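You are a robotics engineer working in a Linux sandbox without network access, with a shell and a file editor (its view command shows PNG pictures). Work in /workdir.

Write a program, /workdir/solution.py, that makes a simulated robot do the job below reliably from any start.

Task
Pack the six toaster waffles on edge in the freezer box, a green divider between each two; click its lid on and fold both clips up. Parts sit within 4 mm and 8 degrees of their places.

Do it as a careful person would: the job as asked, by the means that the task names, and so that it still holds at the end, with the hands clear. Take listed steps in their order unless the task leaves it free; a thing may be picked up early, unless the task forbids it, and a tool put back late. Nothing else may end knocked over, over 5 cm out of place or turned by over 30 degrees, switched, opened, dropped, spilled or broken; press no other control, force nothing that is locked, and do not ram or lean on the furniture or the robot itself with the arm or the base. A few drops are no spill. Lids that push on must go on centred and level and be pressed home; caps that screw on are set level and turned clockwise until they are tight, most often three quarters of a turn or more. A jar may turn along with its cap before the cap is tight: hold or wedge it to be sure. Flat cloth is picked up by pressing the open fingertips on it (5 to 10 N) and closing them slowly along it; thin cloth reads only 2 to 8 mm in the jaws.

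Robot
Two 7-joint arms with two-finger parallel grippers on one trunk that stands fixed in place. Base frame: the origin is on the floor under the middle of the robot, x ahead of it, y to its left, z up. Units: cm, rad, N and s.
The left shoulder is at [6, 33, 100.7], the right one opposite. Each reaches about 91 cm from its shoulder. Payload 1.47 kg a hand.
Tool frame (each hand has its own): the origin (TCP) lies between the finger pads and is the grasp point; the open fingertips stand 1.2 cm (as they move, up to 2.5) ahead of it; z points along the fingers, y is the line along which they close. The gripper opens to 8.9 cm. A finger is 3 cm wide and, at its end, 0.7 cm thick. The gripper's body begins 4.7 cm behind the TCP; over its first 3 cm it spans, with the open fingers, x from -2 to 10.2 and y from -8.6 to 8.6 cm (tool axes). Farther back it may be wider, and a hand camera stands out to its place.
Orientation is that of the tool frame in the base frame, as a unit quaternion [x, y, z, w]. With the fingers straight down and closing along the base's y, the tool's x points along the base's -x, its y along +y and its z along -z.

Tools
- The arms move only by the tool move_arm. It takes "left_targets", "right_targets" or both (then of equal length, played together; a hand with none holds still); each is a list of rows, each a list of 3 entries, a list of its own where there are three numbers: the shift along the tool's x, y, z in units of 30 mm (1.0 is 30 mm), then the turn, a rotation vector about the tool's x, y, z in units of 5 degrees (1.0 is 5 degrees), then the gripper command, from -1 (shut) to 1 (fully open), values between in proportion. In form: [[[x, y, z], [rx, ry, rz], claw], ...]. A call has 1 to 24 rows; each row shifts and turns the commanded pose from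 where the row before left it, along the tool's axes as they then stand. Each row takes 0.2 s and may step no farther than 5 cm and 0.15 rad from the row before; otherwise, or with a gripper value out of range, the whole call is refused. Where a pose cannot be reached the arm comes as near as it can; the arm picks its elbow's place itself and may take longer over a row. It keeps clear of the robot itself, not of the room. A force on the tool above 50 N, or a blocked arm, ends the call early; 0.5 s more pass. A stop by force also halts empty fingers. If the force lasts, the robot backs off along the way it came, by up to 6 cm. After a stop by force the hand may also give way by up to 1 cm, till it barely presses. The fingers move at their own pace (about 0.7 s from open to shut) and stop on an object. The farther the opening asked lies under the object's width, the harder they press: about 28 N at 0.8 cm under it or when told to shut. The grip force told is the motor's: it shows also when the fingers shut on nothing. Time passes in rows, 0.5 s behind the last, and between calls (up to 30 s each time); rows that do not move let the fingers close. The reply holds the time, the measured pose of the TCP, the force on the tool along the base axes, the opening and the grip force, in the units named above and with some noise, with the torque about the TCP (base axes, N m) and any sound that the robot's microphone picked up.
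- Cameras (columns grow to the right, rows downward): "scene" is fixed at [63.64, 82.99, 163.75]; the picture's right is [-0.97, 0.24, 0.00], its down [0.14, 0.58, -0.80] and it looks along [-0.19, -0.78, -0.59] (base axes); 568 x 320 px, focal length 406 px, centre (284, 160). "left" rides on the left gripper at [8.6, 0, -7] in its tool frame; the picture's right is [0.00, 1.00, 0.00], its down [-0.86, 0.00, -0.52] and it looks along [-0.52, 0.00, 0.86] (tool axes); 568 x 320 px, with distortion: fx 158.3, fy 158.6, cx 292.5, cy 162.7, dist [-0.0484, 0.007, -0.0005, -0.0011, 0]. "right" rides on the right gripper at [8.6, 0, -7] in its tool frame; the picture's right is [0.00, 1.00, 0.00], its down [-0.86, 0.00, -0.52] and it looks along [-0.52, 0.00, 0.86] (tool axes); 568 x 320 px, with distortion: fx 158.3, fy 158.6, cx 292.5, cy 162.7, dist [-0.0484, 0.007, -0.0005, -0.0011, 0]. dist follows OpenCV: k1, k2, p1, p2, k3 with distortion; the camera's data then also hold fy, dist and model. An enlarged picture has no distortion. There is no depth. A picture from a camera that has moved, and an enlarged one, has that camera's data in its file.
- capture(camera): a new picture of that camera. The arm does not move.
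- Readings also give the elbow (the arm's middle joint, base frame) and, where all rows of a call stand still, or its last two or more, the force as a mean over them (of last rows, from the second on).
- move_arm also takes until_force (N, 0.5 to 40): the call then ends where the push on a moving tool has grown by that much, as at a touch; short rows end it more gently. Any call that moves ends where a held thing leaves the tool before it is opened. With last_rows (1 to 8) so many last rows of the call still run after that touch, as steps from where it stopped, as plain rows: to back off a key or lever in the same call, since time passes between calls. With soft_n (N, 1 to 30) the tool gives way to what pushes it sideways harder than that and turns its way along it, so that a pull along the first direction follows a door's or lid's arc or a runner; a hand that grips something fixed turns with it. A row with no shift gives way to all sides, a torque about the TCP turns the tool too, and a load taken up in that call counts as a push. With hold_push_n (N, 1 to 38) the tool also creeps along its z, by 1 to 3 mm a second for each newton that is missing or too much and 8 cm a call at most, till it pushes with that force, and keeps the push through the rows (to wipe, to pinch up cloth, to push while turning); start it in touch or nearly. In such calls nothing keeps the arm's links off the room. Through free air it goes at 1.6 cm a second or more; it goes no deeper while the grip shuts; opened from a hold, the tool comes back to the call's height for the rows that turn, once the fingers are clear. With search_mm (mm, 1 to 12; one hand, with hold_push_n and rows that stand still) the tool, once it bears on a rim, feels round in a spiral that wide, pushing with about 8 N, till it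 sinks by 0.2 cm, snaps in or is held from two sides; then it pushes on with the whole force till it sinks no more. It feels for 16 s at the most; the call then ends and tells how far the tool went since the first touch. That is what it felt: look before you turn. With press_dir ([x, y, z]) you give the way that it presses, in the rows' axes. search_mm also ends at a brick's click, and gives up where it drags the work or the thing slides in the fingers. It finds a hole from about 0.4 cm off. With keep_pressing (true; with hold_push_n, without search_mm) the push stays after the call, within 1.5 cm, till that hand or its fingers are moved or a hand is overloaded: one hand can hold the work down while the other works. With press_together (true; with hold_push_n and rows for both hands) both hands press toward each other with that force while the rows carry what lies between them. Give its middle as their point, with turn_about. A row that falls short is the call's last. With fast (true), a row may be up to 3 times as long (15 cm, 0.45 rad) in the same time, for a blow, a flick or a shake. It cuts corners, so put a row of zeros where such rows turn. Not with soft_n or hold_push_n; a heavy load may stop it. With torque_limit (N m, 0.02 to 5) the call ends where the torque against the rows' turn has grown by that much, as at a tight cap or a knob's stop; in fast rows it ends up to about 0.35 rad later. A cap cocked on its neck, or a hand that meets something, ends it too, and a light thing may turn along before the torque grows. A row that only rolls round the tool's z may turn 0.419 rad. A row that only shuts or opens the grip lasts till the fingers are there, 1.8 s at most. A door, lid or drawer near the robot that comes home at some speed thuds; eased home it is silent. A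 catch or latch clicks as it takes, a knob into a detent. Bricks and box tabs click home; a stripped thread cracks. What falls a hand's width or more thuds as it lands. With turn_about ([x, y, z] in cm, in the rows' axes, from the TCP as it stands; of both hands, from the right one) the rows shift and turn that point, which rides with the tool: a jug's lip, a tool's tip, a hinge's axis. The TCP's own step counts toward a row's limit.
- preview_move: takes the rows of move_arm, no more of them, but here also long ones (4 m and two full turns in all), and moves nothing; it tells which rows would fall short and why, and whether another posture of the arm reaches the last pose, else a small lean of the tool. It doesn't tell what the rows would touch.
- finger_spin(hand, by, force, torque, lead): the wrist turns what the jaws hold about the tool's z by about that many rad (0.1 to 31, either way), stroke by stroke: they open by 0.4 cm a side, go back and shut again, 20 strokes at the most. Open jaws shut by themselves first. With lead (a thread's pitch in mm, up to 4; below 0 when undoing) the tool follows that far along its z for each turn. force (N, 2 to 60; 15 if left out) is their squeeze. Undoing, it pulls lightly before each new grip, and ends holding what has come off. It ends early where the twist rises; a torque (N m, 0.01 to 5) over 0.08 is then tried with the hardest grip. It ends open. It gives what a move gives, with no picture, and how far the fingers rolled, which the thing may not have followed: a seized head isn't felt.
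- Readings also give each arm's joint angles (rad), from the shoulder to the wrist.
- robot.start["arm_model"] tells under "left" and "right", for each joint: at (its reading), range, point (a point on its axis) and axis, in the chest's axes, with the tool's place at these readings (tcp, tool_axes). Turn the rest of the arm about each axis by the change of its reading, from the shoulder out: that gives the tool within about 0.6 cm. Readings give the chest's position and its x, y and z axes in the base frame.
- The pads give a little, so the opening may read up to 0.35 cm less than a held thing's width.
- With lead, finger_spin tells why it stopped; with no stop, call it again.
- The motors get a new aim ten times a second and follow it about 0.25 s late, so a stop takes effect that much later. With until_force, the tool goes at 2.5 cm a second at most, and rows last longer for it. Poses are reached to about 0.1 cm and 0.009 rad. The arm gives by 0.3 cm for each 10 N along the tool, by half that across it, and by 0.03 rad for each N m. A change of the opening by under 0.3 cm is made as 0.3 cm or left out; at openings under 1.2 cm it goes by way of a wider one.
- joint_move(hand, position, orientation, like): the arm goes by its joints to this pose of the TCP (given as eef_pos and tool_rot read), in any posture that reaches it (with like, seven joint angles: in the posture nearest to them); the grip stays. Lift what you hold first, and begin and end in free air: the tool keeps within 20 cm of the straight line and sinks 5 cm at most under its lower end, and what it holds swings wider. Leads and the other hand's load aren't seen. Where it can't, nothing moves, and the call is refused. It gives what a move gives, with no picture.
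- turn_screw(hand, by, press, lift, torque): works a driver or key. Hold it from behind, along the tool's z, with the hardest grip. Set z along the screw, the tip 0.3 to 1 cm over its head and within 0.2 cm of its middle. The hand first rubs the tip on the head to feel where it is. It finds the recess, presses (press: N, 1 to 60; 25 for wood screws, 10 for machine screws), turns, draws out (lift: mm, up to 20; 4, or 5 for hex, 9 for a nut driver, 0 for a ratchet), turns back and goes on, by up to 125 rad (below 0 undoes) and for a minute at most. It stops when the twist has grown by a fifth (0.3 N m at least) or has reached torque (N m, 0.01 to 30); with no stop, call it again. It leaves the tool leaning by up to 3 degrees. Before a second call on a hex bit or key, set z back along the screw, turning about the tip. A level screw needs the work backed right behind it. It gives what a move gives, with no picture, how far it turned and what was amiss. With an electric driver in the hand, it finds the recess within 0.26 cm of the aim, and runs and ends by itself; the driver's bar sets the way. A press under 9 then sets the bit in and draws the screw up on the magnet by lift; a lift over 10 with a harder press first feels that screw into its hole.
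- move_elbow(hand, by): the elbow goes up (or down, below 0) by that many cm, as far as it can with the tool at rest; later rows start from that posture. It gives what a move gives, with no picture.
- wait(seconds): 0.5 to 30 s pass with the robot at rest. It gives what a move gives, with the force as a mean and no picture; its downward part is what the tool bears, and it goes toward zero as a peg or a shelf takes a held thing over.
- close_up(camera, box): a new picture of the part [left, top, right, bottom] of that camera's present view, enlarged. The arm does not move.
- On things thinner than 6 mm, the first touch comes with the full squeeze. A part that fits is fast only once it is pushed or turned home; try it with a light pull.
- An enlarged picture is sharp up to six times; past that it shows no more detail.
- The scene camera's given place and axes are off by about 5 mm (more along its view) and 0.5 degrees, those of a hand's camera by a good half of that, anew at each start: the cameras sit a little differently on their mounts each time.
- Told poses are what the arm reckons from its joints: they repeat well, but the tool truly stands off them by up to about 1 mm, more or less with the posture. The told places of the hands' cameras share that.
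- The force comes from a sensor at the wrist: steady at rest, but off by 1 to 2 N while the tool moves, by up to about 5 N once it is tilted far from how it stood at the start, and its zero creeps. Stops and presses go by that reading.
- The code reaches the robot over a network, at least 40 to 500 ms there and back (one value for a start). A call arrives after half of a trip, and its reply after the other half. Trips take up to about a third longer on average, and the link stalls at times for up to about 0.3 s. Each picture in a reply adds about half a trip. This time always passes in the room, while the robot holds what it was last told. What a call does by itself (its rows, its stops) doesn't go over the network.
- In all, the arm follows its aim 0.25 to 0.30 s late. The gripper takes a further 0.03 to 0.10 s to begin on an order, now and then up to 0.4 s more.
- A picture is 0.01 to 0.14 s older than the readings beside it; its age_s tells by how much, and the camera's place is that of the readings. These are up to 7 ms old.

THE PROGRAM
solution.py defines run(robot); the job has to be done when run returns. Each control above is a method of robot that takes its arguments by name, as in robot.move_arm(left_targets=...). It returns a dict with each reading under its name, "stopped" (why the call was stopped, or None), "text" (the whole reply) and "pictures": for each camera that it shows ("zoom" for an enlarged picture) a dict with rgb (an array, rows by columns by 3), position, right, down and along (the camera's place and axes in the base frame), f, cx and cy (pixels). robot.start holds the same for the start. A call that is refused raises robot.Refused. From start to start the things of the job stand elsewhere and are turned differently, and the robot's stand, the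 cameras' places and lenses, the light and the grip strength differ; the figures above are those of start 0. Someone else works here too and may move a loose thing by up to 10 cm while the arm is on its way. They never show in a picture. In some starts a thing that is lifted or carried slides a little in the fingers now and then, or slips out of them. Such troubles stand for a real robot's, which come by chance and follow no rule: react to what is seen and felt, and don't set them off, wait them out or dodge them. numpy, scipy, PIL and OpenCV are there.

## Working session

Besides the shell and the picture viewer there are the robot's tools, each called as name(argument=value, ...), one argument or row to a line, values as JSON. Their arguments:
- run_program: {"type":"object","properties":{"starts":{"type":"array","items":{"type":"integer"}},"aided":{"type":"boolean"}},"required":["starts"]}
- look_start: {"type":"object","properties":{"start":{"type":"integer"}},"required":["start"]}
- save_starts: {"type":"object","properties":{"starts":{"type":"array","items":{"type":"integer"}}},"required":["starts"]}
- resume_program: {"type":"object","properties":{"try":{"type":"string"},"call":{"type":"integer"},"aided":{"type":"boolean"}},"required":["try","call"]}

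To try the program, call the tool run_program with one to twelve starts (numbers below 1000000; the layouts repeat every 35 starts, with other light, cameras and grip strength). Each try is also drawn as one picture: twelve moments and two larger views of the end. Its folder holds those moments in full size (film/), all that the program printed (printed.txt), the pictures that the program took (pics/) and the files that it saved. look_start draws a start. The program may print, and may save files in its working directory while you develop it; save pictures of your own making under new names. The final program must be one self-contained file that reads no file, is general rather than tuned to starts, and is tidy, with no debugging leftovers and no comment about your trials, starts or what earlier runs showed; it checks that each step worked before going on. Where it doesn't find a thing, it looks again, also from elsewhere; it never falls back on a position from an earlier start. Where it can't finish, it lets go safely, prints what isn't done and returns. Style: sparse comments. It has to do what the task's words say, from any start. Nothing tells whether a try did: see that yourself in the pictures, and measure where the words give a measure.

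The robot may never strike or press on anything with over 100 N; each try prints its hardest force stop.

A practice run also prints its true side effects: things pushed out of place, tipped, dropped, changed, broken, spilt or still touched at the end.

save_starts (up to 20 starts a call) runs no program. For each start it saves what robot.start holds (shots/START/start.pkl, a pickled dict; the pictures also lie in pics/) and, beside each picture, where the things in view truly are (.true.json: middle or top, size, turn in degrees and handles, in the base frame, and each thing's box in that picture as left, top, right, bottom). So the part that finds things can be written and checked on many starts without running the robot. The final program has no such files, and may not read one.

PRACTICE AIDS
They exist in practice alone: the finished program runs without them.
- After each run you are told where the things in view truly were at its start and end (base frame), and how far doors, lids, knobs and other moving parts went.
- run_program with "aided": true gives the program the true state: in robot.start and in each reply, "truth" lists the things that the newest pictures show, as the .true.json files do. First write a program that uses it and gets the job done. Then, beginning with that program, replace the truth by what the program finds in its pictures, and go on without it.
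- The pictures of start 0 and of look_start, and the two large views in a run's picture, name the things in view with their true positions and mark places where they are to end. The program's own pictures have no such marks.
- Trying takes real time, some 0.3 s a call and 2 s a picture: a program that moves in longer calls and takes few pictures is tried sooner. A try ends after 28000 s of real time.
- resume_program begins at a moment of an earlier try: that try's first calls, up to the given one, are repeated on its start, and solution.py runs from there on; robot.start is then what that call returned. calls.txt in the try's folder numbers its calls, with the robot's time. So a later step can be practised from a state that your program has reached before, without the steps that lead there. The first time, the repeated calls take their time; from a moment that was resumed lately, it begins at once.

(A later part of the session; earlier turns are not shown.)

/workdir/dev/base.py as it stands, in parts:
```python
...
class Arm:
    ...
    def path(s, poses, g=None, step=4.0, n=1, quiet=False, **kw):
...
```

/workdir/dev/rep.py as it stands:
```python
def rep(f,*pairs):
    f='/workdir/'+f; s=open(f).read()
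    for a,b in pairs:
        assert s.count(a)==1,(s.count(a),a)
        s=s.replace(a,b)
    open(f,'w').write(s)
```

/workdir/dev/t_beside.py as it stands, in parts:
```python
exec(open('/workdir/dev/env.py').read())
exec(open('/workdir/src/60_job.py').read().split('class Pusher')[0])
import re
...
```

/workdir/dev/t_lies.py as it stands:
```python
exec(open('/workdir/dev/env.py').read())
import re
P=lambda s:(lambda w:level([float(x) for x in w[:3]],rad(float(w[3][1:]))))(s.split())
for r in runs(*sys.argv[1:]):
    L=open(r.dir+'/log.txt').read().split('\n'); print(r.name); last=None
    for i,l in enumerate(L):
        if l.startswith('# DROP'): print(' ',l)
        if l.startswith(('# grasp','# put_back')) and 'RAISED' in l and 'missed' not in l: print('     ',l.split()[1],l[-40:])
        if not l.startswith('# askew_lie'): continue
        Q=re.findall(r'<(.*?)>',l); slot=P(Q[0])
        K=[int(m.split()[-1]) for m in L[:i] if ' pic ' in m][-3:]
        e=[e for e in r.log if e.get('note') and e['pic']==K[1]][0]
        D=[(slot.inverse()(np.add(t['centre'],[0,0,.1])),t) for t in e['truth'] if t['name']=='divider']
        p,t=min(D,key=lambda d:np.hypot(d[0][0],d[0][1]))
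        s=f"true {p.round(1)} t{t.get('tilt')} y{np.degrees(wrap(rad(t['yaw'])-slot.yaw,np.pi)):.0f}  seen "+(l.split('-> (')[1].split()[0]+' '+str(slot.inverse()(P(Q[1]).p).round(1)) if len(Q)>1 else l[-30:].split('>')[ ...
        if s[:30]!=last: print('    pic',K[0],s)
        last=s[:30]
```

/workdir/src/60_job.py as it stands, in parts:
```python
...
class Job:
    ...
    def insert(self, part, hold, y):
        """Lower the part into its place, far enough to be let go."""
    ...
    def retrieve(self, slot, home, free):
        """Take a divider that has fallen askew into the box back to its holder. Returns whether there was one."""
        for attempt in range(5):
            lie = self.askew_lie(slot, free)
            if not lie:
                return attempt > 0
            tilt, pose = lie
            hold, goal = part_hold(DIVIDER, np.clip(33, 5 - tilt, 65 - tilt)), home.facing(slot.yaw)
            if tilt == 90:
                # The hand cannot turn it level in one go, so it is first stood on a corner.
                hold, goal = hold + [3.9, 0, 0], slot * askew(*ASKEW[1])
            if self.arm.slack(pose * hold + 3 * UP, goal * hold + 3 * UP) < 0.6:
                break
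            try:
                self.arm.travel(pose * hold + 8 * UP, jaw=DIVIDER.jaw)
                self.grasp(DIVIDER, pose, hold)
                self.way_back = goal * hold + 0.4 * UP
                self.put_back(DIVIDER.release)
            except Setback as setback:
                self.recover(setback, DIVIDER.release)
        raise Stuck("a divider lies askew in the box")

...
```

run_program(
  starts=[2030,2015,2016,2008,2001,2003,2027,2007],
  aided=true,
)

```text
start 2030: the program ran to its end; ended at 363 s after 230 calls; force stops 0; side effects: none; picture: runs/033_start2030/film.png
truly, at the start (base frame, cm): freezer box middle [60.1, -22.3, 94.3], turned -38.0 degrees; divider middle [46.8, -12.5, 95.3], turned -39.0 degrees; divider middle [49.0, -9.7, 95.3], turned -39.0 degrees; divider middle [51.3, -6.8, 95.3], turned -39.0 degrees; divider middle [53.5, -4.0, 95.3], turned -39.0 degrees; divider middle [55.7, -1.2, 95.3], turned -39.0 degrees; toaster waffle middle [32.7, -5.3, 96.7], turned -49.0 degrees; toaster waffle middle [35.5, -2.9, 96.7], turned -49.0 degrees; toaster waffle middle [38.3, -0.4, 96.7], turned -49.0 degrees; toaster waffle middle [41.1, 2.0, 96.7], turned -49.0 degrees; toaster waffle middle [43.9, 4.4, 96.7], turned -49.0 degrees; toaster waffle middle [46.7, 6.8, 96.7], turned -49.0 degrees; freezer box lid middle [78.6, -36.2, 94.5], turned -116.0 degrees; left box clip middle [53.9, -17.6, 95.9], turned to 90.0 degrees (shut 0.0, open 90.0); toast rack middle [39.7, 0.8, 93.2], turned -49.0 degrees; divider holder middle [51.3, -6.8, 92.4], turned -39.0 degrees
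truly, at the end (base frame, cm): freezer box middle [60.0, -22.2, 94.3], turned -37.0 degrees; divider middle [63.8, -17.3, 95.1], turned -37.0 degrees; divider middle [61.9, -19.8, 95.1], turned -37.0 degrees; divider middle [60.0, -22.3, 95.1], turned -37.0 degrees; divider middle [55.5, -28.2, 97.7], turned -37.0 degrees; divider middle [55.8, -1.1, 95.3], turned -39.0 degrees; toaster waffle middle [32.7, -5.3, 96.7], turned -49.0 degrees; toaster waffle middle [35.5, -2.9, 96.7], turned -49.0 degrees; toaster waffle middle [38.3, -0.4, 96.7], turned -49.0 degrees; toaster waffle middle [41.1, 2.0, 96.7], turned -49.0 degrees; toaster waffle middle [43.9, 4.4, 96.7], turned -49.0 degrees; toaster waffle middle [46.7, 6.8, 96.7], turned -49.0 degrees; freezer box lid middle [78.6, -36.2, 94.5], turned -116.0 degrees; left box clip middle [53.8, -17.5, 95.9], turned to 90.0 degrees (shut 0.0, open 90.0); batter bowl middle [56.4, 16.5, 95.5], turned -135.0 degrees
truly, parts that move: left box clip turns from 0 (shut) to 90 (open) degrees: 90 at the start, 90 to 90 on the way, 90 at the end; right box clip turns from 0 (shut) to 90 (open) degrees: 90 at the start, 90 to 90 on the way, 90 at the end
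Trying again: D
Trying again: D
Trying again: D
Trying again: D
Trying again: the fingers missed a divider
Trying again: the fingers missed a divider
Trying again: the fingers missed a divider
Trying again: the fingers missed a divider
Trying again: the fingers missed a divider
Stopped a divider lies askew in the box

start 2015: the program ran to its end; ended at 306 s after 190 calls; force stops 0; side effects: none; picture: runs/033_start2015/film.png
truly, at the start (base frame, cm): freezer box middle [65.4, -31.2, 94.3], turned -50.0 degrees; divider middle [47.3, -26.8, 95.3], turned -54.0 degrees; divider middle [50.2, -24.7, 95.3], turned -54.0 degrees; divider middle [53.1, -22.6, 95.3], turned -54.0 degrees; divider middle [56.0, -20.4, 95.3], turned -54.0 degrees; divider middle [58.9, -18.3, 95.3], turned -54.0 degrees; toaster waffle middle [36.3, -18.1, 96.7], turned -46.0 degrees; toaster waffle middle [39.0, -15.6, 96.7], turned -46.0 degrees; toaster waffle middle [41.7, -13.0, 96.7], turned -46.0 degrees; toaster waffle middle [44.3, -10.5, 96.7], turned -46.0 degrees; toaster waffle middle [47.0, -7.9, 96.7], turned -46.0 degrees; toaster waffle middle [49.7, -5.3, 96.7], turned -46.0 degrees; freezer box lid middle [78.0, -45.1, 94.5], turned 149.0 degrees; toast rack middle [43.0, -11.7, 93.2], turned -46.0 degrees; batter bowl middle [59.9, 5.9, 95.5], turned -135.0 degrees; divider holder middle [53.1, -22.6, 92.4], turned -54.0 degrees
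truly, at the end (base frame, cm): freezer box middle [65.5, -31.2, 94.3], turned -50.0 degrees; divider middle [70.2, -27.2, 95.1], turned -50.0 degrees; divider middle [67.9, -29.3, 95.1], turned -50.0 degrees; divider middle [65.4, -31.2, 95.1], turned -50.0 degrees; divider middle [63.0, -33.1, 95.1], turned -50.0 degrees; divider middle [60.7, -35.2, 95.1], turned -50.0 degrees; toaster waffle middle [36.3, -18.1, 96.7], turned -46.0 degrees; toaster waffle middle [39.0, -15.6, 96.7], turned -46.0 degrees; toaster waffle middle [41.7, -13.0, 96.7], turned -46.0 degrees; toaster waffle middle [44.3, -10.5, 96.7], turned -46.0 degrees; toaster waffle middle [47.0, -7.9, 96.7], turned -46.0 degrees; toaster waffle middle [49.7, -5.3, 96.7], turned -46.0 degrees; freezer box lid middle [78.0, -45.1, 94.5], turned 149.0 degrees; left box clip middle [60.4, -25.1, 95.9], turned to 90.0 degrees (shut 0.0, open 90.0); divider holder middle [54.0, -22.0, 92.4], turned -53.0 degrees; toast rack middle [43.0, -11.7, 93.2], turned -46.0 degrees
truly, parts that move: left box clip turns from 0 (shut) to 90 (open) degrees: 90 at the start, 90 to 90 on the way, 90 at the end; right box clip turns from 0 (shut) to 90 (open) degrees: 90 at the start, 90 to 90 on the way, 90 at the end
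Trying again: D
Trying again: D
Trying again: D
Trying again: D
Trying again: D
Done

start 2016: the program ran to its end; ended at 247 s after 164 calls; force stops 0; side effects: none; picture: runs/033_start2016/film.png
truly, at the start (base frame, cm): freezer box middle [58.2, -27.3, 94.3], turned -44.0 degrees; divider middle [40.2, -17.8, 95.3], turned -48.0 degrees; divider middle [42.9, -15.4, 95.3], turned -48.0 degrees; divider middle [45.6, -13.0, 95.3], turned -48.0 degrees; divider middle [48.3, -10.6, 95.3], turned -48.0 degrees; divider middle [50.9, -8.2, 95.3], turned -48.0 degrees; toaster waffle middle [29.4, -11.2, 96.7], turned -45.0 degrees; toaster waffle middle [32.0, -8.6, 96.7], turned -45.0 degrees; toaster waffle middle [34.6, -6.0, 96.7], turned -45.0 degrees; toaster waffle middle [37.3, -3.4, 96.7], turned -45.0 degrees; toaster waffle middle [39.9, -0.8, 96.7], turned -45.0 degrees; toaster waffle middle [42.5, 1.8, 96.7], turned -45.0 degrees; freezer box lid middle [76.9, -42.1, 94.5], turned 55.0 degrees; toast rack middle [36.0, -4.7, 93.2], turned -45.0 degrees; batter bowl middle [52.8, 13.0, 95.5], turned -135.0 degrees; divider holder middle [45.6, -13.0, 92.4], turned -48.0 degrees
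truly, at the end (base frame, cm): freezer box middle [58.1, -27.3, 94.3], turned -43.0 degrees; divider middle [62.4, -22.8, 95.1], turned -43.0 degrees; divider middle [60.3, -25.1, 95.1], turned -43.0 degrees; divider middle [58.2, -27.3, 95.1], turned -43.0 degrees; divider middle [53.5, -32.2, 97.7], turned -43.0 degrees; divider middle [51.3, -8.0, 95.3], turned -49.0 degrees; toaster waffle middle [29.4, -11.2, 96.7], turned -45.0 degrees; toaster waffle middle [32.0, -8.6, 96.7], turned -45.0 degrees; toaster waffle middle [34.6, -6.0, 96.7], turned -45.0 degrees; toaster waffle middle [37.3, -3.4, 96.7], turned -45.0 degrees; toaster waffle middle [39.9, -0.8, 96.7], turned -45.0 degrees; toaster waffle middle [42.5, 1.8, 96.7], turned -45.0 degrees; freezer box lid middle [76.9, -42.1, 94.5], turned 55.0 degrees; left box clip middle [52.4, -21.9, 95.9], turned to 90.0 degrees (shut 0.0, open 90.0); right box clip middle [63.8, -32.7, 95.9], turned to 90.0 degrees (shut 0.0, open 90.0); divider holder middle [45.9, -12.7, 92.4], turned -49.0 degrees
truly, parts that move: left box clip turns from 0 (shut) to 90 (open) degrees: 90 at the start, 90 to 90 on the way, 90 at the end; right box clip turns from 0 (shut) to 90 (open) degrees: 90 at the start, 90 to 90 on the way, 90 at the end
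Trying again: D
Trying again: D
Trying again: D
Trying again: D
Trying again: the fingers missed a divider
Trying again: the fingers missed a divider
Trying again: the fingers missed a divider
Trying again: the fingers missed a divider
Trying again: the fingers missed a divider
Stopped a divider lies askew in the box

start 2008: the program ran to its end; ended at 308 s after 194 calls; force stops 0; side effects: none; picture: runs/033_start2008/film.png
truly, at the start (base frame, cm): freezer box middle [64.8, -24.1, 94.3], turned -28.0 degrees; divider middle [48.2, -17.4, 95.3], turned -46.0 degrees; divider middle [50.8, -14.9, 95.3], turned -46.0 degrees; divider middle [53.4, -12.4, 95.3], turned -46.0 degrees; divider middle [56.0, -9.9, 95.3], turned -46.0 degrees; divider middle [58.6, -7.4, 95.3], turned -46.0 degrees; toaster waffle middle [37.7, -10.2, 96.7], turned -43.0 degrees; toaster waffle middle [40.3, -7.5, 96.7], turned -43.0 degrees; toaster waffle middle [42.8, -4.8, 96.7], turned -43.0 degrees; toaster waffle middle [45.3, -2.1, 96.7], turned -43.0 degrees; toaster waffle middle [47.9, 0.6, 96.7], turned -43.0 degrees; toaster waffle middle [50.4, 3.3, 96.7], turned -43.0 degrees; freezer box lid middle [85.7, -40.2, 94.5], turned 36.0 degrees; toast rack middle [44.1, -3.5, 93.2], turned -43.0 degrees; left box clip middle [57.9, -20.4, 95.9], turned to 90.0 degrees (shut 0.0, open 90.0); divider holder middle [53.4, -12.4, 92.4], turned -46.0 degrees
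truly, at the end (base frame, cm): freezer box middle [64.7, -24.1, 94.3], turned -28.0 degrees; divider middle [67.7, -18.7, 95.1], turned -28.0 degrees; divider middle [66.2, -21.4, 95.1], turned -28.0 degrees; divider middle [64.8, -24.1, 95.1], turned -28.0 degrees; divider middle [61.5, -30.1, 97.7], turned -28.0 degrees; divider middle [58.5, -7.6, 95.3], turned -46.0 degrees; toaster waffle middle [37.7, -10.2, 96.7], turned -43.0 degrees; toaster waffle middle [40.3, -7.5, 96.7], turned -43.0 degrees; toaster waffle middle [42.8, -4.8, 96.7], turned -43.0 degrees; toaster waffle middle [45.3, -2.1, 96.7], turned -43.0 degrees; toaster waffle middle [47.9, 0.6, 96.7], turned -43.0 degrees; toaster waffle middle [50.4, 3.3, 96.7], turned -43.0 degrees; freezer box lid middle [85.7, -40.2, 94.5], turned 36.0 degrees; left box clip middle [57.8, -20.4, 95.9], turned to 90.0 degrees (shut 0.0, open 90.0)
truly, parts that move: left box clip turns from 0 (shut) to 90 (open) degrees: 90 at the start, 90 to 90 on the way, 90 at the end; right box clip turns from 0 (shut) to 90 (open) degrees: 90 at the start, 90 to 90 on the way, 90 at the end
Trying again: D
Trying again: D
Trying again: D
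Trying again: D
Trying again: the fingers missed a divider
Trying again: the fingers missed a divider
Trying again: the fingers missed a divider
Trying again: the fingers missed a divider
Trying again: the fingers missed a divider
Stopped a divider lies askew in the box

start 2001: the program ran to its end; ended at 277 s after 206 calls; force stops 0; side effects: none; picture: runs/033_start2001/film.png
truly, at the start (base frame, cm): freezer box middle [65.0, -34.0, 94.3], turned -31.0 degrees; divider middle [51.6, -23.8, 95.3], turned -44.0 degrees; divider middle [54.1, -21.1, 95.3], turned -44.0 degrees; divider middle [56.6, -18.5, 95.3], turned -44.0 degrees; divider middle [59.1, -15.9, 95.3], turned -44.0 degrees; divider middle [61.5, -13.3, 95.3], turned -44.0 degrees; toaster waffle middle [34.5, -14.6, 96.7], turned -55.0 degrees; toaster waffle middle [37.5, -12.5, 96.7], turned -55.0 degrees; toaster waffle middle [40.5, -10.4, 96.7], turned -55.0 degrees; toaster waffle middle [43.6, -8.3, 96.7], turned -55.0 degrees; toaster waffle middle [46.6, -6.2, 96.7], turned -55.0 degrees; toaster waffle middle [49.6, -4.0, 96.7], turned -55.0 degrees; freezer box lid middle [81.4, -49.4, 94.5], turned -22.0 degrees; toast rack middle [42.1, -9.3, 93.2], turned -55.0 degrees; left box clip middle [58.2, -30.0, 95.9], turned to 90.0 degrees (shut 0.0, open 90.0); batter bowl middle [59.9, 5.9, 95.5], turned -135.0 degrees
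truly, at the end (base frame, cm): freezer box middle [64.8, -33.9, 94.3], turned -31.0 degrees; divider middle [67.9, -28.6, 95.1], turned -31.0 degrees; divider middle [66.4, -31.2, 95.1], turned -31.0 degrees; divider middle [64.8, -34.0, 95.1], turned -31.0 degrees; divider middle [63.3, -36.6, 95.1], turned -30.0 degrees; divider middle [61.7, -39.3, 95.1], turned -31.0 degrees; toaster waffle middle [34.5, -14.6, 96.7], turned -55.0 degrees; toaster waffle middle [37.5, -12.5, 96.7], turned -55.0 degrees; toaster waffle middle [40.5, -10.4, 96.7], turned -55.0 degrees; toaster waffle middle [43.6, -8.3, 96.7], turned -55.0 degrees; toaster waffle middle [46.6, -6.2, 96.7], turned -55.0 degrees; toaster waffle middle [49.6, -4.0, 96.7], turned -55.0 degrees; freezer box lid middle [81.4, -49.4, 94.5], turned -22.0 degrees; left box clip middle [58.1, -29.9, 95.9], turned to 90.0 degrees (shut 0.0, open 90.0)
truly, parts that move: left box clip turns from 0 (shut) to 90 (open) degrees: 90 at the start, 90 to 90 on the way, 90 at the end; right box clip turns from 0 (shut) to 90 (open) degrees: 90 at the start, 90 to 90 on the way, 90 at the end
Trying again: D
Trying again: D
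Trying again: D
Trying again: D
Trying again: D
Done

start 2003: the program ran to its end; ended at 381 s after 214 calls; force stops 0; side effects: none; picture: runs/033_start2003/film.png
truly, at the start (base frame, cm): freezer box middle [68.2, -23.7, 94.3], turned -130.0 degrees; divider middle [45.5, -16.4, 95.3], turned -61.0 degrees; divider middle [48.6, -14.6, 95.3], turned -61.0 degrees; divider middle [51.8, -12.9, 95.3], turned -61.0 degrees; divider middle [54.9, -11.2, 95.3], turned -61.0 degrees; divider middle [58.1, -9.4, 95.3], turned -61.0 degrees; toaster waffle middle [34.6, -7.3, 96.7], turned -43.0 degrees; toaster waffle middle [37.1, -4.6, 96.7], turned -43.0 degrees; toaster waffle middle [39.6, -1.9, 96.7], turned -43.0 degrees; toaster waffle middle [42.2, 0.8, 96.7], turned -43.0 degrees; toaster waffle middle [44.7, 3.5, 96.7], turned -43.0 degrees; toaster waffle middle [47.2, 6.2, 96.7], turned -43.0 degrees; freezer box lid middle [83.2, -42.0, 94.5], turned -47.0 degrees; toast rack middle [40.9, -0.6, 93.2], turned -43.0 degrees; divider holder middle [51.8, -12.9, 92.4], turned -61.0 degrees; batter bowl middle [59.9, 13.0, 95.5], turned -135.0 degrees
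truly, at the end (base frame, cm): freezer box middle [68.3, -24.0, 94.3], turned -129.0 degrees; divider middle [73.1, -28.0, 95.1], turned -129.0 degrees; divider middle [70.7, -26.0, 95.1], turned -129.0 degrees; divider middle [68.3, -24.1, 95.1], turned -129.0 degrees; divider middle [65.9, -22.0, 95.1], turned -129.0 degrees; divider middle [63.5, -20.1, 95.1], turned -130.0 degrees; toaster waffle middle [34.6, -7.3, 96.7], turned -43.0 degrees; toaster waffle middle [37.1, -4.6, 96.7], turned -43.0 degrees; toaster waffle middle [39.6, -1.9, 96.7], turned -43.0 degrees; toaster waffle middle [42.2, 0.8, 96.7], turned -43.0 degrees; toaster waffle middle [44.7, 3.5, 96.7], turned -43.0 degrees; toaster waffle middle [47.2, 6.2, 96.7], turned -43.0 degrees; freezer box lid middle [83.2, -42.0, 94.5], turned -47.0 degrees; right box clip middle [63.4, -30.1, 95.9], turned to 90.0 degrees (shut 0.0, open 90.0)
truly, parts that move: right box clip turns from 0 (shut) to 90 (open) degrees: 90 at the start, 90 to 90 on the way, 90 at the end; left box clip turns from 0 (shut) to 90 (open) degrees: 90 at the start, 90 to 90 on the way, 90 at the end
Trying again: D
Trying again: D
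Trying again: D
Trying again: D
Trying again: D
Done

start 2027: the program ran to its end; ended at 191 s after 126 calls; force stops 0; side effects: none; picture: runs/033_start2027/film.png
truly, at the start (base frame, cm): freezer box middle [65.0, 25.7, 94.3], turned -3.0 degrees; divider middle [52.3, 18.1, 95.3], turned 15.0 degrees; divider middle [51.3, 21.6, 95.3], turned 15.0 degrees; divider middle [50.4, 25.1, 95.3], turned 15.0 degrees; divider middle [49.4, 28.5, 95.3], turned 15.0 degrees; divider middle [48.5, 32.0, 95.3], turned 15.0 degrees; toaster waffle middle [37.2, 17.8, 96.8], turned 3.0 degrees; toaster waffle middle [37.0, 21.6, 96.8], turned 3.0 degrees; toaster waffle middle [36.9, 25.3, 96.8], turned 3.0 degrees; toaster waffle middle [36.7, 29.0, 96.8], turned 3.0 degrees; toaster waffle middle [36.4, 32.6, 96.8], turned 3.0 degrees; toaster waffle middle [36.3, 36.4, 96.8], turned 3.0 degrees; freezer box lid middle [85.5, 28.9, 94.5], turned -179.0 degrees; toast rack middle [36.8, 27.1, 93.2], turned 3.0 degrees; divider holder middle [50.4, 25.1, 92.4], turned 15.0 degrees; batter bowl middle [38.2, 51.5, 95.5], turned -90.0 degrees
truly, at the end (base frame, cm): freezer box middle [65.0, 25.6, 94.3], turned -3.0 degrees; divider middle [52.3, 18.1, 95.3], turned 15.0 degrees; divider middle [51.3, 21.6, 95.3], turned 15.0 degrees; divider middle [50.4, 25.1, 95.3], turned 15.0 degrees; divider middle [49.2, 28.5, 95.3], turned 15.0 degrees; divider middle [64.6, 19.4, 95.1], turned -3.0 degrees; toaster waffle middle [37.2, 17.8, 96.8], turned 3.0 degrees; toaster waffle middle [37.0, 21.6, 96.7], turned 3.0 degrees; toaster waffle middle [36.9, 25.3, 96.7], turned 3.0 degrees; toaster waffle middle [36.7, 29.0, 96.7], turned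 3.0 degrees; toaster waffle middle [36.4, 32.6, 96.8], turned 3.0 degrees; toaster waffle middle [36.2, 36.4, 96.8], turned 3.0 degrees; freezer box lid middle [85.5, 28.9, 94.5], turned -179.0 degrees; batter bowl middle [38.2, 51.5, 95.5], turned -90.0 degrees; toast rack middle [36.8, 27.1, 93.2], turned 3.0 degrees; divider holder middle [50.4, 25.1, 92.4], turned 15.0 degrees
truly, parts that move: left box clip turns from 0 (shut) to 90 (open) degrees: 90 at the start, 90 to 90 on the way, 90 at the end; right box clip turns from 0 (shut) to 90 (open) degrees: 90 at the start, 90 to 90 on the way, 90 at the end
Trying again: D
Trying again: D
Trying again: stopped in row 3 (left hand): the arm was blocked; the commanded pose is now the measured one
Trying again: the left arm fell short
Trying again: the left arm fell short
Stopped a divider lies askew in the box

start 2007: the program ran to its end; ended at 343 s after 215 calls; force stops 0; side effects: none; picture: runs/033_start2007/film.png
truly, at the start (base frame, cm): freezer box middle [67.1, -13.6, 94.3], turned -59.0 degrees; divider middle [50.4, -4.0, 95.3], turned -57.0 degrees; divider middle [53.5, -2.0, 95.3], turned -57.0 degrees; divider middle [56.5, -0.1, 95.3], turned -57.0 degrees; divider middle [59.5, 1.9, 95.3], turned -57.0 degrees; divider middle [62.5, 3.8, 95.3], turned -57.0 degrees; toaster waffle middle [39.3, 2.3, 96.7], turned -49.0 degrees; toaster waffle middle [42.0, 4.8, 96.7], turned -49.0 degrees; toaster waffle middle [44.8, 7.2, 96.7], turned -49.0 degrees; toaster waffle middle [47.6, 9.7, 96.7], turned -49.0 degrees; toaster waffle middle [50.4, 12.1, 96.7], turned -49.0 degrees; toaster waffle middle [53.2, 14.5, 96.7], turned -49.0 degrees; freezer box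 lid middle [84.7, -30.9, 94.5], turned -112.0 degrees; toast rack middle [46.2, 8.4, 93.2], turned -49.0 degrees; divider holder middle [56.5, -0.1, 92.4], turned -57.0 degrees; batter bowl middle [63.4, 23.6, 95.5], turned -135.0 degrees
truly, at the end (base frame, cm): freezer box middle [67.3, -13.4, 94.3], turned -59.0 degrees; divider middle [70.0, -11.9, 95.1], turned -59.0 degrees; divider middle [67.3, -13.5, 95.1], turned -59.0 degrees; divider middle [64.6, -15.0, 95.1], turned -59.0 degrees; divider middle [62.0, -16.6, 95.1], turned -59.0 degrees; divider middle [72.6, -10.2, 95.1], turned -60.0 degrees; toaster waffle middle [39.3, 2.3, 96.7], turned -49.0 degrees; toaster waffle middle [42.0, 4.8, 96.7], turned -49.0 degrees; toaster waffle middle [44.8, 7.2, 96.7], turned -49.0 degrees; toaster waffle middle [47.6, 9.7, 96.7], turned -49.0 degrees; toaster waffle middle [50.4, 12.1, 96.7], turned -49.0 degrees; toaster waffle middle [53.2, 14.5, 96.7], turned -49.0 degrees; freezer box lid middle [84.7, -30.9, 94.5], turned -112.0 degrees
truly, parts that move: left box clip turns from 0 (shut) to 90 (open) degrees: 90 at the start, 90 to 90 on the way, 90 at the end; right box clip turns from 0 (shut) to 90 (open) degrees: 90 at the start, 90 to 90 on the way, 90 at the end
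Trying again: D
Trying again: D
Trying again: D
Trying again: D
Trying again: D
Done
```

```bash
cd /workdir; python dev/t_lies.py 033 | grep -v 'true \[ *-\?0\.[0-9 ] *-\?3\.' ; n=$(grep -n 'was blocked' runs/033_start2027/log.txt | head -1 | cut -d: -f1); sed -n "$((n-14)),\$p" runs/033_start2027/log.txt | grep -v 'capture\|close_up' | cut -c1-210 | head -60
```

```text
033_start2001
  # DROP deep
    pic 16 true [-0.2  0.1 -0. ] t0 y-0  seen  None
  # DROP corner
    pic 22 true [0.3 0.1 3.5] t37 y-0  seen 39 [ 0.5 -0.   3.5]
  # DROP deep
    pic 36 true [-0.2  0.  -0. ] t0 y0  seen  None
  # DROP [-0.53  0.58  0.  ]
    pic 42 true [0.1 0.7 4.5] t11 y4  seen -14 [0.5 0.8 4.7]
  # DROP deep
    pic 56 true [-0.2  0.1 -0. ] t0 y-0  seen  None
033_start2003
  # DROP deep
    pic 16 true [-0.3 -0.2 -0. ] t0 y-0  seen  None
  # DROP corner
    pic 22 true [-0.6 -0.2  4.7] t14 y-0  seen 14 [-0.5 -0.   4.7]
  # DROP deep
    pic 36 true [-0.1 -0.1 -0. ] t0 y0  seen  None
  # DROP [-0.46 -0.15  0.  ]
    pic 42 true [0.4 0.1 4.7] t14 y0  seen -14 [0.5 0.2 4.7]
  # DROP deep
    pic 56 true [-0.2 -0.1 -0. ] t0 y-0  seen  None
033_start2007
  # DROP deep
    pic 20 true [-0.2  0.2 -0. ] t0 y-0  seen  None
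  # DROP corner
    pic 26 true [ 0.9 -0.1  3.5] t43 y-0  seen 39 [ 0.5 -0.   3.5]
  # DROP deep
    pic 40 true [ 0.1  0.1 -0. ] t0 y-0  seen  None
  # DROP [-0.52 -0.75  0.  ]
    pic 46 true [ 0.5 -0.8  4.8] t11 y-0  seen -14 [ 0.5 -0.8  4.7]
  # DROP deep
    pic 60 true [ 0.1  0.1 -0. ] t0 y0  seen  None
033_start2008
  # DROP deep
    pic 13 true [-0.   0.2 -0. ] t0 y0  seen  None
  # DROP corner
    pic 19 true [-0.6  0.3  4.7] t13 y0  seen 14 [-0.5  0.2  4.7]
  # DROP deep
    pic 33 true [-0.1  0.3 -0. ] t0 y-0  seen  None
  # DROP [-0.39  0.45  0.  ]
033_start2015
  # DROP deep
    pic 16 true [ 0.  -0.2 -0. ] t0 y0  seen  None
  # DROP corner
    pic 22 true [-0.4 -0.1  1.4] t90 y90  seen 90 [-0.5  0.   1.4]
    pic 25 true [ 0.5 -0.   3.5] t39 y-0  seen 39 [0.5 0.  3.5]
  # DROP deep
    pic 39 true [-0.  -0.2 -0. ] t0 y0  seen  None
  # DROP [0.13 0.   0.  ]
    pic 46 true [-0.1 -0.2 -0. ] t0 y0  seen  None
  # DROP deep
    pic 53 true [-0.  -0.2 -0. ] t0 y-0  seen  None
033_start2016
  # DROP deep
    pic 16 true [-0.  -0.2 -0. ] t0 y0  seen  None
  # DROP corner
  # DROP deep
    pic 28 true [ 0.  -0.2 -0. ] t0 y0  seen  None
  # DROP [-0.1   0.14  0.  ]
033_start2027
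  # DROP deep
    pic 13 true [-0.1 -0.  -0. ] t0 y0  seen  None
  # DROP corner
    pic 19 true [1.4 0.1 1.4] t90 y-49  seen 90 [ 0.5 -0.   1.4]
    pic 22 true [ 0.4 -0.1  2.4] t58 y0  seen 90 [ 0.5 -0.   1.4]
      grasp commanded pose is now the measured one')
      grasp AISED Setback('the left arm fell short')
    pic 31 true [ 0.5 -0.1  3.5] t38 y0  seen 39 [ 0.5 -0.   3.5]
033_start2030
  # DROP deep
    pic 16 true [ 0.  -0.1 -0. ] t0 y0  seen  None
  # DROP corner
    pic 22 true [0.7 0.  2.4] t55 y0  seen 90 [ 0.5 -0.   1.4]
    pic 25 true [-1.3 -0.   1.4] t90 y-88  seen 90 [-0.5  0.   1.4]
    pic 28 true [0.2 0.  3.7] t32 y1  seen 39 [ 0.5 -0.   3.5]
  # DROP deep
    pic 42 true [ 0.1 -0.1 -0. ] t0 y0  seen  None
  # DROP [ 0.04 -0.54  0.  ]
70 t103.7 move_ l n11 p[66.79, 22.43, 112.49] F[0.8, -0.4, -0.6] o0.28/25.2 q[0.3, 0.3, -0.2, 1.3, 0.0, 1.3, 0.1]  
71 t107.8 move_ l n9 p[66.85, 22.4, 105.1] F[-0.3, -0.3, 0.7] o0.28/25.1 q[0.3, 0.3, -0.2, 1.5, 0.0, 1.1, 0.1]  STOP in row 9 (left hand): the force on the tool changed by as much as was asked; the commanded po
72 t108.8 move_ l n1 p[66.85, 22.41, 105.06] F[0.5, -0.4, -0.2] o1.47/0.0 q[0.3, 0.3, -0.2, 1.5, 0.0, 1.1, 0.1]  
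73 t110.0 move_ l n3 p[66.89, 22.46, 109.48] F[0.6, -0.6, -0.3] o1.47/0.0 q[0.3, 0.3, -0.2, 1.4, 0.0, 1.2, 0.1]  
# let_go ( 1.50) -> None
# put_back ( 1.50) -> None
74 t111.2 move_ l n3 p[59.56, 15.61, 113.88] F[0.8, -0.4, -1.4] o8.88/0.0 q[0.4, -0.0, -0.1, 1.7, -0.0, 1.1, 0.0]  
76 t112.6 move_ l n2 p[60.03, 23.52, 114.08] F[1.4, -0.4, -0.2] o8.88/0.1 q[0.3, -0.1, -0.2, 1.8, -0.0, 1.0, 0.0]  
78 t113.8 move_ l n2 p[60.38, 31.28, 113.98] F[0.5, -0.8, -0.1] o8.88/0.0 q[0.3, -0.1, -0.2, 1.8, -0.0, 1.0, 0.0]  
# askew_lie ( <64.90 22.58 95.20 y-3.1 t0.0> (-3.10 0.00 3.10 6.20)) -> (90 <65.40 22.55 96.60 y-3.1 t90.0>)
80 t116.3 move_ l n6 p[62.08, 22.76, 109.13] F[0.9, -1.1, 0.1] o1.77/0.0 q[-0.9, -0.3, 1.0, 2.4, -0.4, -0.3, 0.6]  
81 t120.0 move_ l n3 p[62.2, 22.69, 102.1] F[1.2, -1.3, 0.2] o1.77/0.1 q[-1.5, -0.3, 1.6, 2.5, -0.2, -0.5, 0.5]  STOP in row 3 (left hand): the arm was blocked; the commanded pose is now the measured one
# grasp ( divider <65.40 22.55 96.60 y-3.1 t90.0> <4.56 0.00 3.32 y-0.0 t25.0>) RAISED Setback('stopped in row 3 (left hand): the arm was blocked; the commanded pose is now the measured one')
82 t120.9 move_ l n1 p[62.2, 22.69, 102.11] F[1.1, -1.3, -0.1] o1.77/0.0 q[-1.5, -0.3, 1.6, 2.5, -0.2, -0.5, 0.4]  
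83 t122.1 move_ l n3 p[62.19, 22.75, 106.61] F[1.2, -1.4, 0.1] o1.77/0.0 q[-1.1, -0.3, 1.2, 2.5, -0.2, -0.4, 0.4]  
# let_go ( 1.80) -> None
# recover ( stopped in row 3 (left hand): the arm was blocked; the commanded pose is now the measured one 1.50) -> None
84 t124.3 move_ l n8 p[59.57, 15.58, 114.02] F[1.1, -0.7, -0.9] o8.83/0.1 q[0.1, -0.0, 0.2, 1.7, 0.0, 1.0, -0.0]  
86 t125.6 move_ l n2 p[59.95, 23.49, 114.01] F[1.0, -0.3, -0.4] o8.83/0.1 q[0.1, -0.1, 0.1, 1.8, 0.0, 1.0, -0.0]  
88 t126.8 move_ l n2 p[60.43, 31.32, 114.01] F[1.0, -0.7, 0.1] o8.83/0.1 q[-0.0, -0.1, 0.0, 1.8, 0.0, 1.0, -0.0]  
# askew_lie ( <64.90 22.58 95.20 y-3.1 t0.0> (-3.10 0.00 3.10 6.20)) -> (90 <65.39 22.35 96.60 y-3.1 t90.0>)
90 t128.8 move_ l n6 p[62.06, 22.51, 109.16] F[1.0, -1.6, -0.1] o1.77/0.0 q[-1.0, -0.3, 1.0, 2.4, -0.5, -0.3, 0.7]  
91 t132.7 move_ l n3 p[62.37, 22.65, 101.68] F[3.4, -0.8, 4.3] o1.77/0.0 q[-1.5, -0.4, 1.6, 2.5, -0.2, -0.5, 0.6]  
# grasp ( divider <65.39 22.35 96.60 y-3.1 t90.0> <4.56 0.00 3.32 y-0.0 t25.0>) RAISED Setback('the left arm fell short')
92 t133.5 move_ l n1 p[62.21, 22.54, 101.42] F[2.4, -0.6, 3.3] o1.77/0.1 q[-1.5, -0.4, 1.6, 2.5, -0.2, -0.6, 0.6]  
93 t134.7 move_ l n3 p[62.13, 22.49, 105.69] F[1.4, -1.4, -0.2] o1.77/0.1 q[-1.2, -0.3, 1.3, 2.5, -0.3, -0.4, 0.5]  
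# let_go ( 1.80) RAISED Setback('the left arm fell short')
94 t137.7 move_ l n11 p[32.96, 45.0, 120.74] F[0.5, 0.2, -0.3] o1.77/0.0 q[0.2, -0.5, -0.3, 1.8, -0.2, 1.9, -0.2]  
95 t138.5 move_ l n1 p[33.06, 45.07, 120.73] F[0.0, -0.3, -0.1] o1.77/0.1 q[0.2, -0.5, -0.3, 1.8, -0.2, 1.9, -0.2]  
96 t139.8 move_ l n3 p[33.04, 45.04, 125.28] F[0.1, -0.2, -0.5] o1.77/0.1 q[0.2, -0.4, -0.3, 1.6, -0.2, 2.0, -0.2]  
# let_go ( 1.80) -> None
# recover ( the left arm fell short 1.50) -> None
97 t143.4 move_ l n11 p[59.61, 15.73, 113.93] F[0.9, -0.8, -0.5] o8.83/0.2 q[0.4, -0.0, -0.0, 1.7, 0.0, 1.1, -0.0]  
99 t145.3 move_ l n2 p[60.03, 23.41, 113.84] F[0.7, -0.7, -0.5] o8.83/0.0 q[0.3, -0.1, -0.1, 1.8, -0.0, 1.0, 0.0]  
101 t146.5 move_ l n2 p[60.45, 31.2, 113.93] F[0.7, -1.0, -0.3] o8.83/0.1 q[0.2, -0.1, -0.2, 1.8, -0.0, 1.0, 0.0]  
# askew_lie ( <64.90 22.58 95.20 y-3.1 t0.0> (-3.10 0.00 3.10 6.20)) -> (90 <65.39 22.35 96.60 y-3.1 t90.0>)
103 t148.9 move_ l n6 p[62.07, 22.45, 109.01] F[1.0, -1.2, -0.2] o1.79/0.0 q[-1.2, -0.4, 1.1, 2.3, -1.0, -0.4, 1.3]  
104 t152.7 move_ l n3 p[62.05, 22.6, 101.13] F[1.0, -1.2, 0.2] o1.79/0.0 q[-1.6, -0.7, 1.5, 2.5, -0.7, -0.7, 1.2]  
105 t154.8 move_ l n1 p[62.05, 22.61, 101.16] F[0.7, -1.4, 0.0] o0.28/25.1 q[-1.6, -0.7, 1.5, 2.5, -0.7, -0.7, 1.2]  
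# take_up ( <65.39 22.35 96.60 y-3.1 t90.0> ) -> <4.56 0.07 3.35 y0.2 t24.9>
106 t156.2 move_ l n4 p[62.06, 22.62, 104.6] F[1.1, -1.1, -0.2] o0.28/25.0 q[-1.5, -0.6, 1.3, 2.4, -0.8, -0.6, 1.2]  
# grasp ( divider <65.39 22.35 96.60 y-3.1 t90.0> <4.56 0.00 3.32 y-0.0 t25.0>) -> <4.56 0.00 3.35 y-0.0 t25.0>
107 t159.6 move_ l n11 p[66.83, 22.5, 112.51] F[0.7, -0.6, -0.6] o0.28/25.0 q[0.3, 0.3, -0.2, 1.3, 0.0, 1.3, 0.1]  
108 t163.4 move_ l n9 p[66.84, 22.45, 105.62] F[0.2, -0.1, 0.5] o0.28/24.7 q[0.3, 0.3, -0.2, 1.5, 0.0, 1.1, 0.1]  STOP in row 9 (left hand): the force on the tool changed by as much as was asked; the commanded 
109 t164.5 move_ l n1 p[66.84, 22.46, 105.61] F[0.5, -0.3, -0.1] o1.47/0.0 q[0.3, 0.3, -0.2, 1.5, 0.0, 1.1, 0.1]  
110 t165.7 move_ l n3 p[66.89, 22.5, 110.04] F[0.7, -0.2, -0.3] o1.47/0.0 q[0.3, 0.3, -0.2, 1.3, 0.0, 1.3, 0.1]  
# let_go ( 1.50) -> None
# put_back ( 1.50) -> None
111 t167.1 move_ l n3 p[59.47, 15.63, 114.05] F[0.7, -0.6, -0.3] o8.88/0.0 q[0.4, -0.0, -0.1, 1.7, -0.0, 1.0, 0.0]  
113 t168.2 move_ l n2 p[60.01, 23.47, 113.99] F[0.9, -0.9, -0.7] o8.88/0.1 q[0.3, -0.1, -0.2, 1.8, -0.0, 1.0, -0.0]  
115 t169.4 move_ l n2 p[60.43, 31.34, 113.99] F[0.8, -0.7, -0.4] o8.88/0.0 q[0.3, -0.1, -0.2, 1.8, -0.0, 1.0, 0.0]  
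# askew_lie ( <64.90 22.58 95.20 y-3.1 t0.0> (-3.10 0.00 3.10 6.20)) -> (39 <65.40 22.55 98.70 y-3.1 t39.0>)
117 t172.0 move_ l n6 p[62.77, 22.81, 108.89] F[0.8, -1.1, 0.3] o1.77/0.0 q[-1.0, -0.3, 1.1, 2.4, -0.3, -0.3, 0.5]  
118 t175.8 move_ l n3 p[62.82, 22.6, 101.06] F[1.2, -1.1, 0.3] o1.77/0.1 q[-1.6, -0.3, 1.8, 2.5, -0.1, -0.6, 0.4]  
119 t176.9 move_ l n1 p[62.83, 22.6, 101.1] F[1.3, -1.2, 0.4] o0.28/24.8 q[-1.6, -0.3, 1.8, 2.5, -0.1, -0.6, 0.4]  
# take_up ( <65.40 22.55 98.70 y-3.1 t39.0> ) -> <-0.49 -0.10 3.48 y0.0 t26.5>
120 t178.3 move_ l n4 p[62.73, 22.74, 104.43] F[1.1, -1.2, -0.4] o0.28/25.2 q[-1.3, -0.3, 1.5, 2.5, -0.1, -0.5, 0.3]  
# grasp ( divider <65.40 22.55 98.70 y-3.1 t39.0> <-0.68 0.00 3.37 y0.0 t26.0>) -> <-0.49 -0.00 3.48 y0.0 t26.0>
121 t180.9 move_ l n10 p[48.87, 28.46, 107.23] F[0.8, -0.4, -0.1] o0.28/24.7 q[-0.3, -0.5, 0.4, 2.3, 0.0, 0.9, 0.3]  
122 t184.8 move_ l n10 p[48.85, 28.46, 99.15] F[0.6, -0.7, 0.0] o0.28/24.9 q[-0.3, -0.5, 0.4, 2.5, 0.0, 0.6, 0.4]  
```

```bash
cd /workdir && python - <<'E'
import sys; sys.path.insert(0,'dev')
from rep import rep
rep('src/60_job.py',('''        for attempt in range(5):
            lie = self''','''        for attempt in range(7):
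            lie = self'''))
E
dev/mk.sh final && cp solution.py dev/final_v42.py && diff dev/final_v41.py solution.py; awk 'length>120' solution.py; python -m pyflakes solution.py 2>&1 | head -3
```

```text
1106 solution.py
138a139,142
> def bulk(part):
>     return block((-part.x, part.x), (-part.y, part.y), (-part.z, part.z))
> 
> 
769c773
<     def take_up(self, pose, bulk):
---
>     def take_up(self, pose, corners):
772c776
<         self.way_back, self.arm.load = self.arm.aim, [hold.inverse()(bulk)]
---
>         self.way_back, self.arm.load = self.arm.aim, [hold.inverse()(corners)]
794c798
<         taken = self.take_up(item, block((-1, 1), (-1, 1), (-1, 1)) * [part.x, part.y, part.z])
---
>         taken = self.take_up(item, bulk(part))
857,866c861,872
<     def askew_lie(self, slot):
<         """How a divider that sticks out of the slot lies, if one does."""
<         points = grid((0, 11), 28, 0.25, 0)[:28, :, [0, 2, 1]]
<         greens = [view.sample(slot(points)) @ GREEN for view in self.arm.survey(slot)]
<         green, lies = np.fmax(np.fmin.reduce(greens), 0.05) ** 2, []
<         for lie in ASKEW:
<             inside = green[(abs(askew(*lie).inverse()(points)) < [DIVIDER.x, 1, DIVIDER.z + 0.2]).all(-1)]
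<             lies.append((inside.sum() / np.sqrt(inside.size) / np.linalg.norm(green), np.quantile(inside, 0.75), lie))
<         likeness, strength, lie = max(lies)
<         if strength < 0.35:
---
>     def askew_lie(self, slot, free):
>         """The tilt and pose of a divider that has fallen into the box at this slot but is not seated, if one has."""
>         packed = [self.slot(DIVIDER, y)(bulk(DIVIDER) * [1, 2, 1]) for y in offsets(DIVIDER, PITCH) if y not in free]
>         views, points, lies = self.arm.survey(slot, packed), grid((0, 8.6), 28, 0.25, 0)[:38, :, [0, 2, 1]], []
>         for aside in np.linspace(-1.8, 1.8, 19):
>             greens = [view.sample(slot(points + [0, aside, 0])) @ GREEN for view in views]
>             green = np.nan_to_num(np.clip(greens, 0, 1) - 0.6).mean(0)
>             for lie in ((0, 0, 0), *ASKEW):
>                 inside = green[(abs(askew(*lie).inverse()(points)) < [DIVIDER.x, 1, DIVIDER.z]).all(-1)]
>                 lies.append((inside.sum() / np.sqrt(inside.size), aside, lie))
>         score, aside, lie = max(lies)
>         if score < 1.5 or (lie[0] == 0 and abs(aside) < 0.5):
868,875c874,879
<         if likeness < 0.6:
<             raise Stuck("a divider lies across the box")
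<         return lie
< 
<     def retrieve(self, slot, home):
<         """Take a divider that has fallen askew into the slot back to its holder. Returns whether there was one."""
<         for attempt in range(5):
<             lie = self.askew_lie(slot)
---
>         return lie[0], slot * Pose([0, aside, 0]) * askew(*lie)
> 
>     def retrieve(self, slot, home, free):
>         """Take a divider that has fallen askew into the box back to its holder. Returns whether there was one."""
>         for attempt in range(7):
>             lie = self.askew_lie(slot, free)
878c882
<             tilt, pose = lie[0], slot * askew(*lie)
---
>             tilt, pose = lie
907c911
<         if apart(arm.pose, slot) > 7 or (part is DIVIDER and self.retrieve(slot, item)):
---
>         if apart(arm.pose, slot) > 7 or (part is DIVIDER and self.retrieve(slot, item, free)):
python3.13: No module named pyflakes
```

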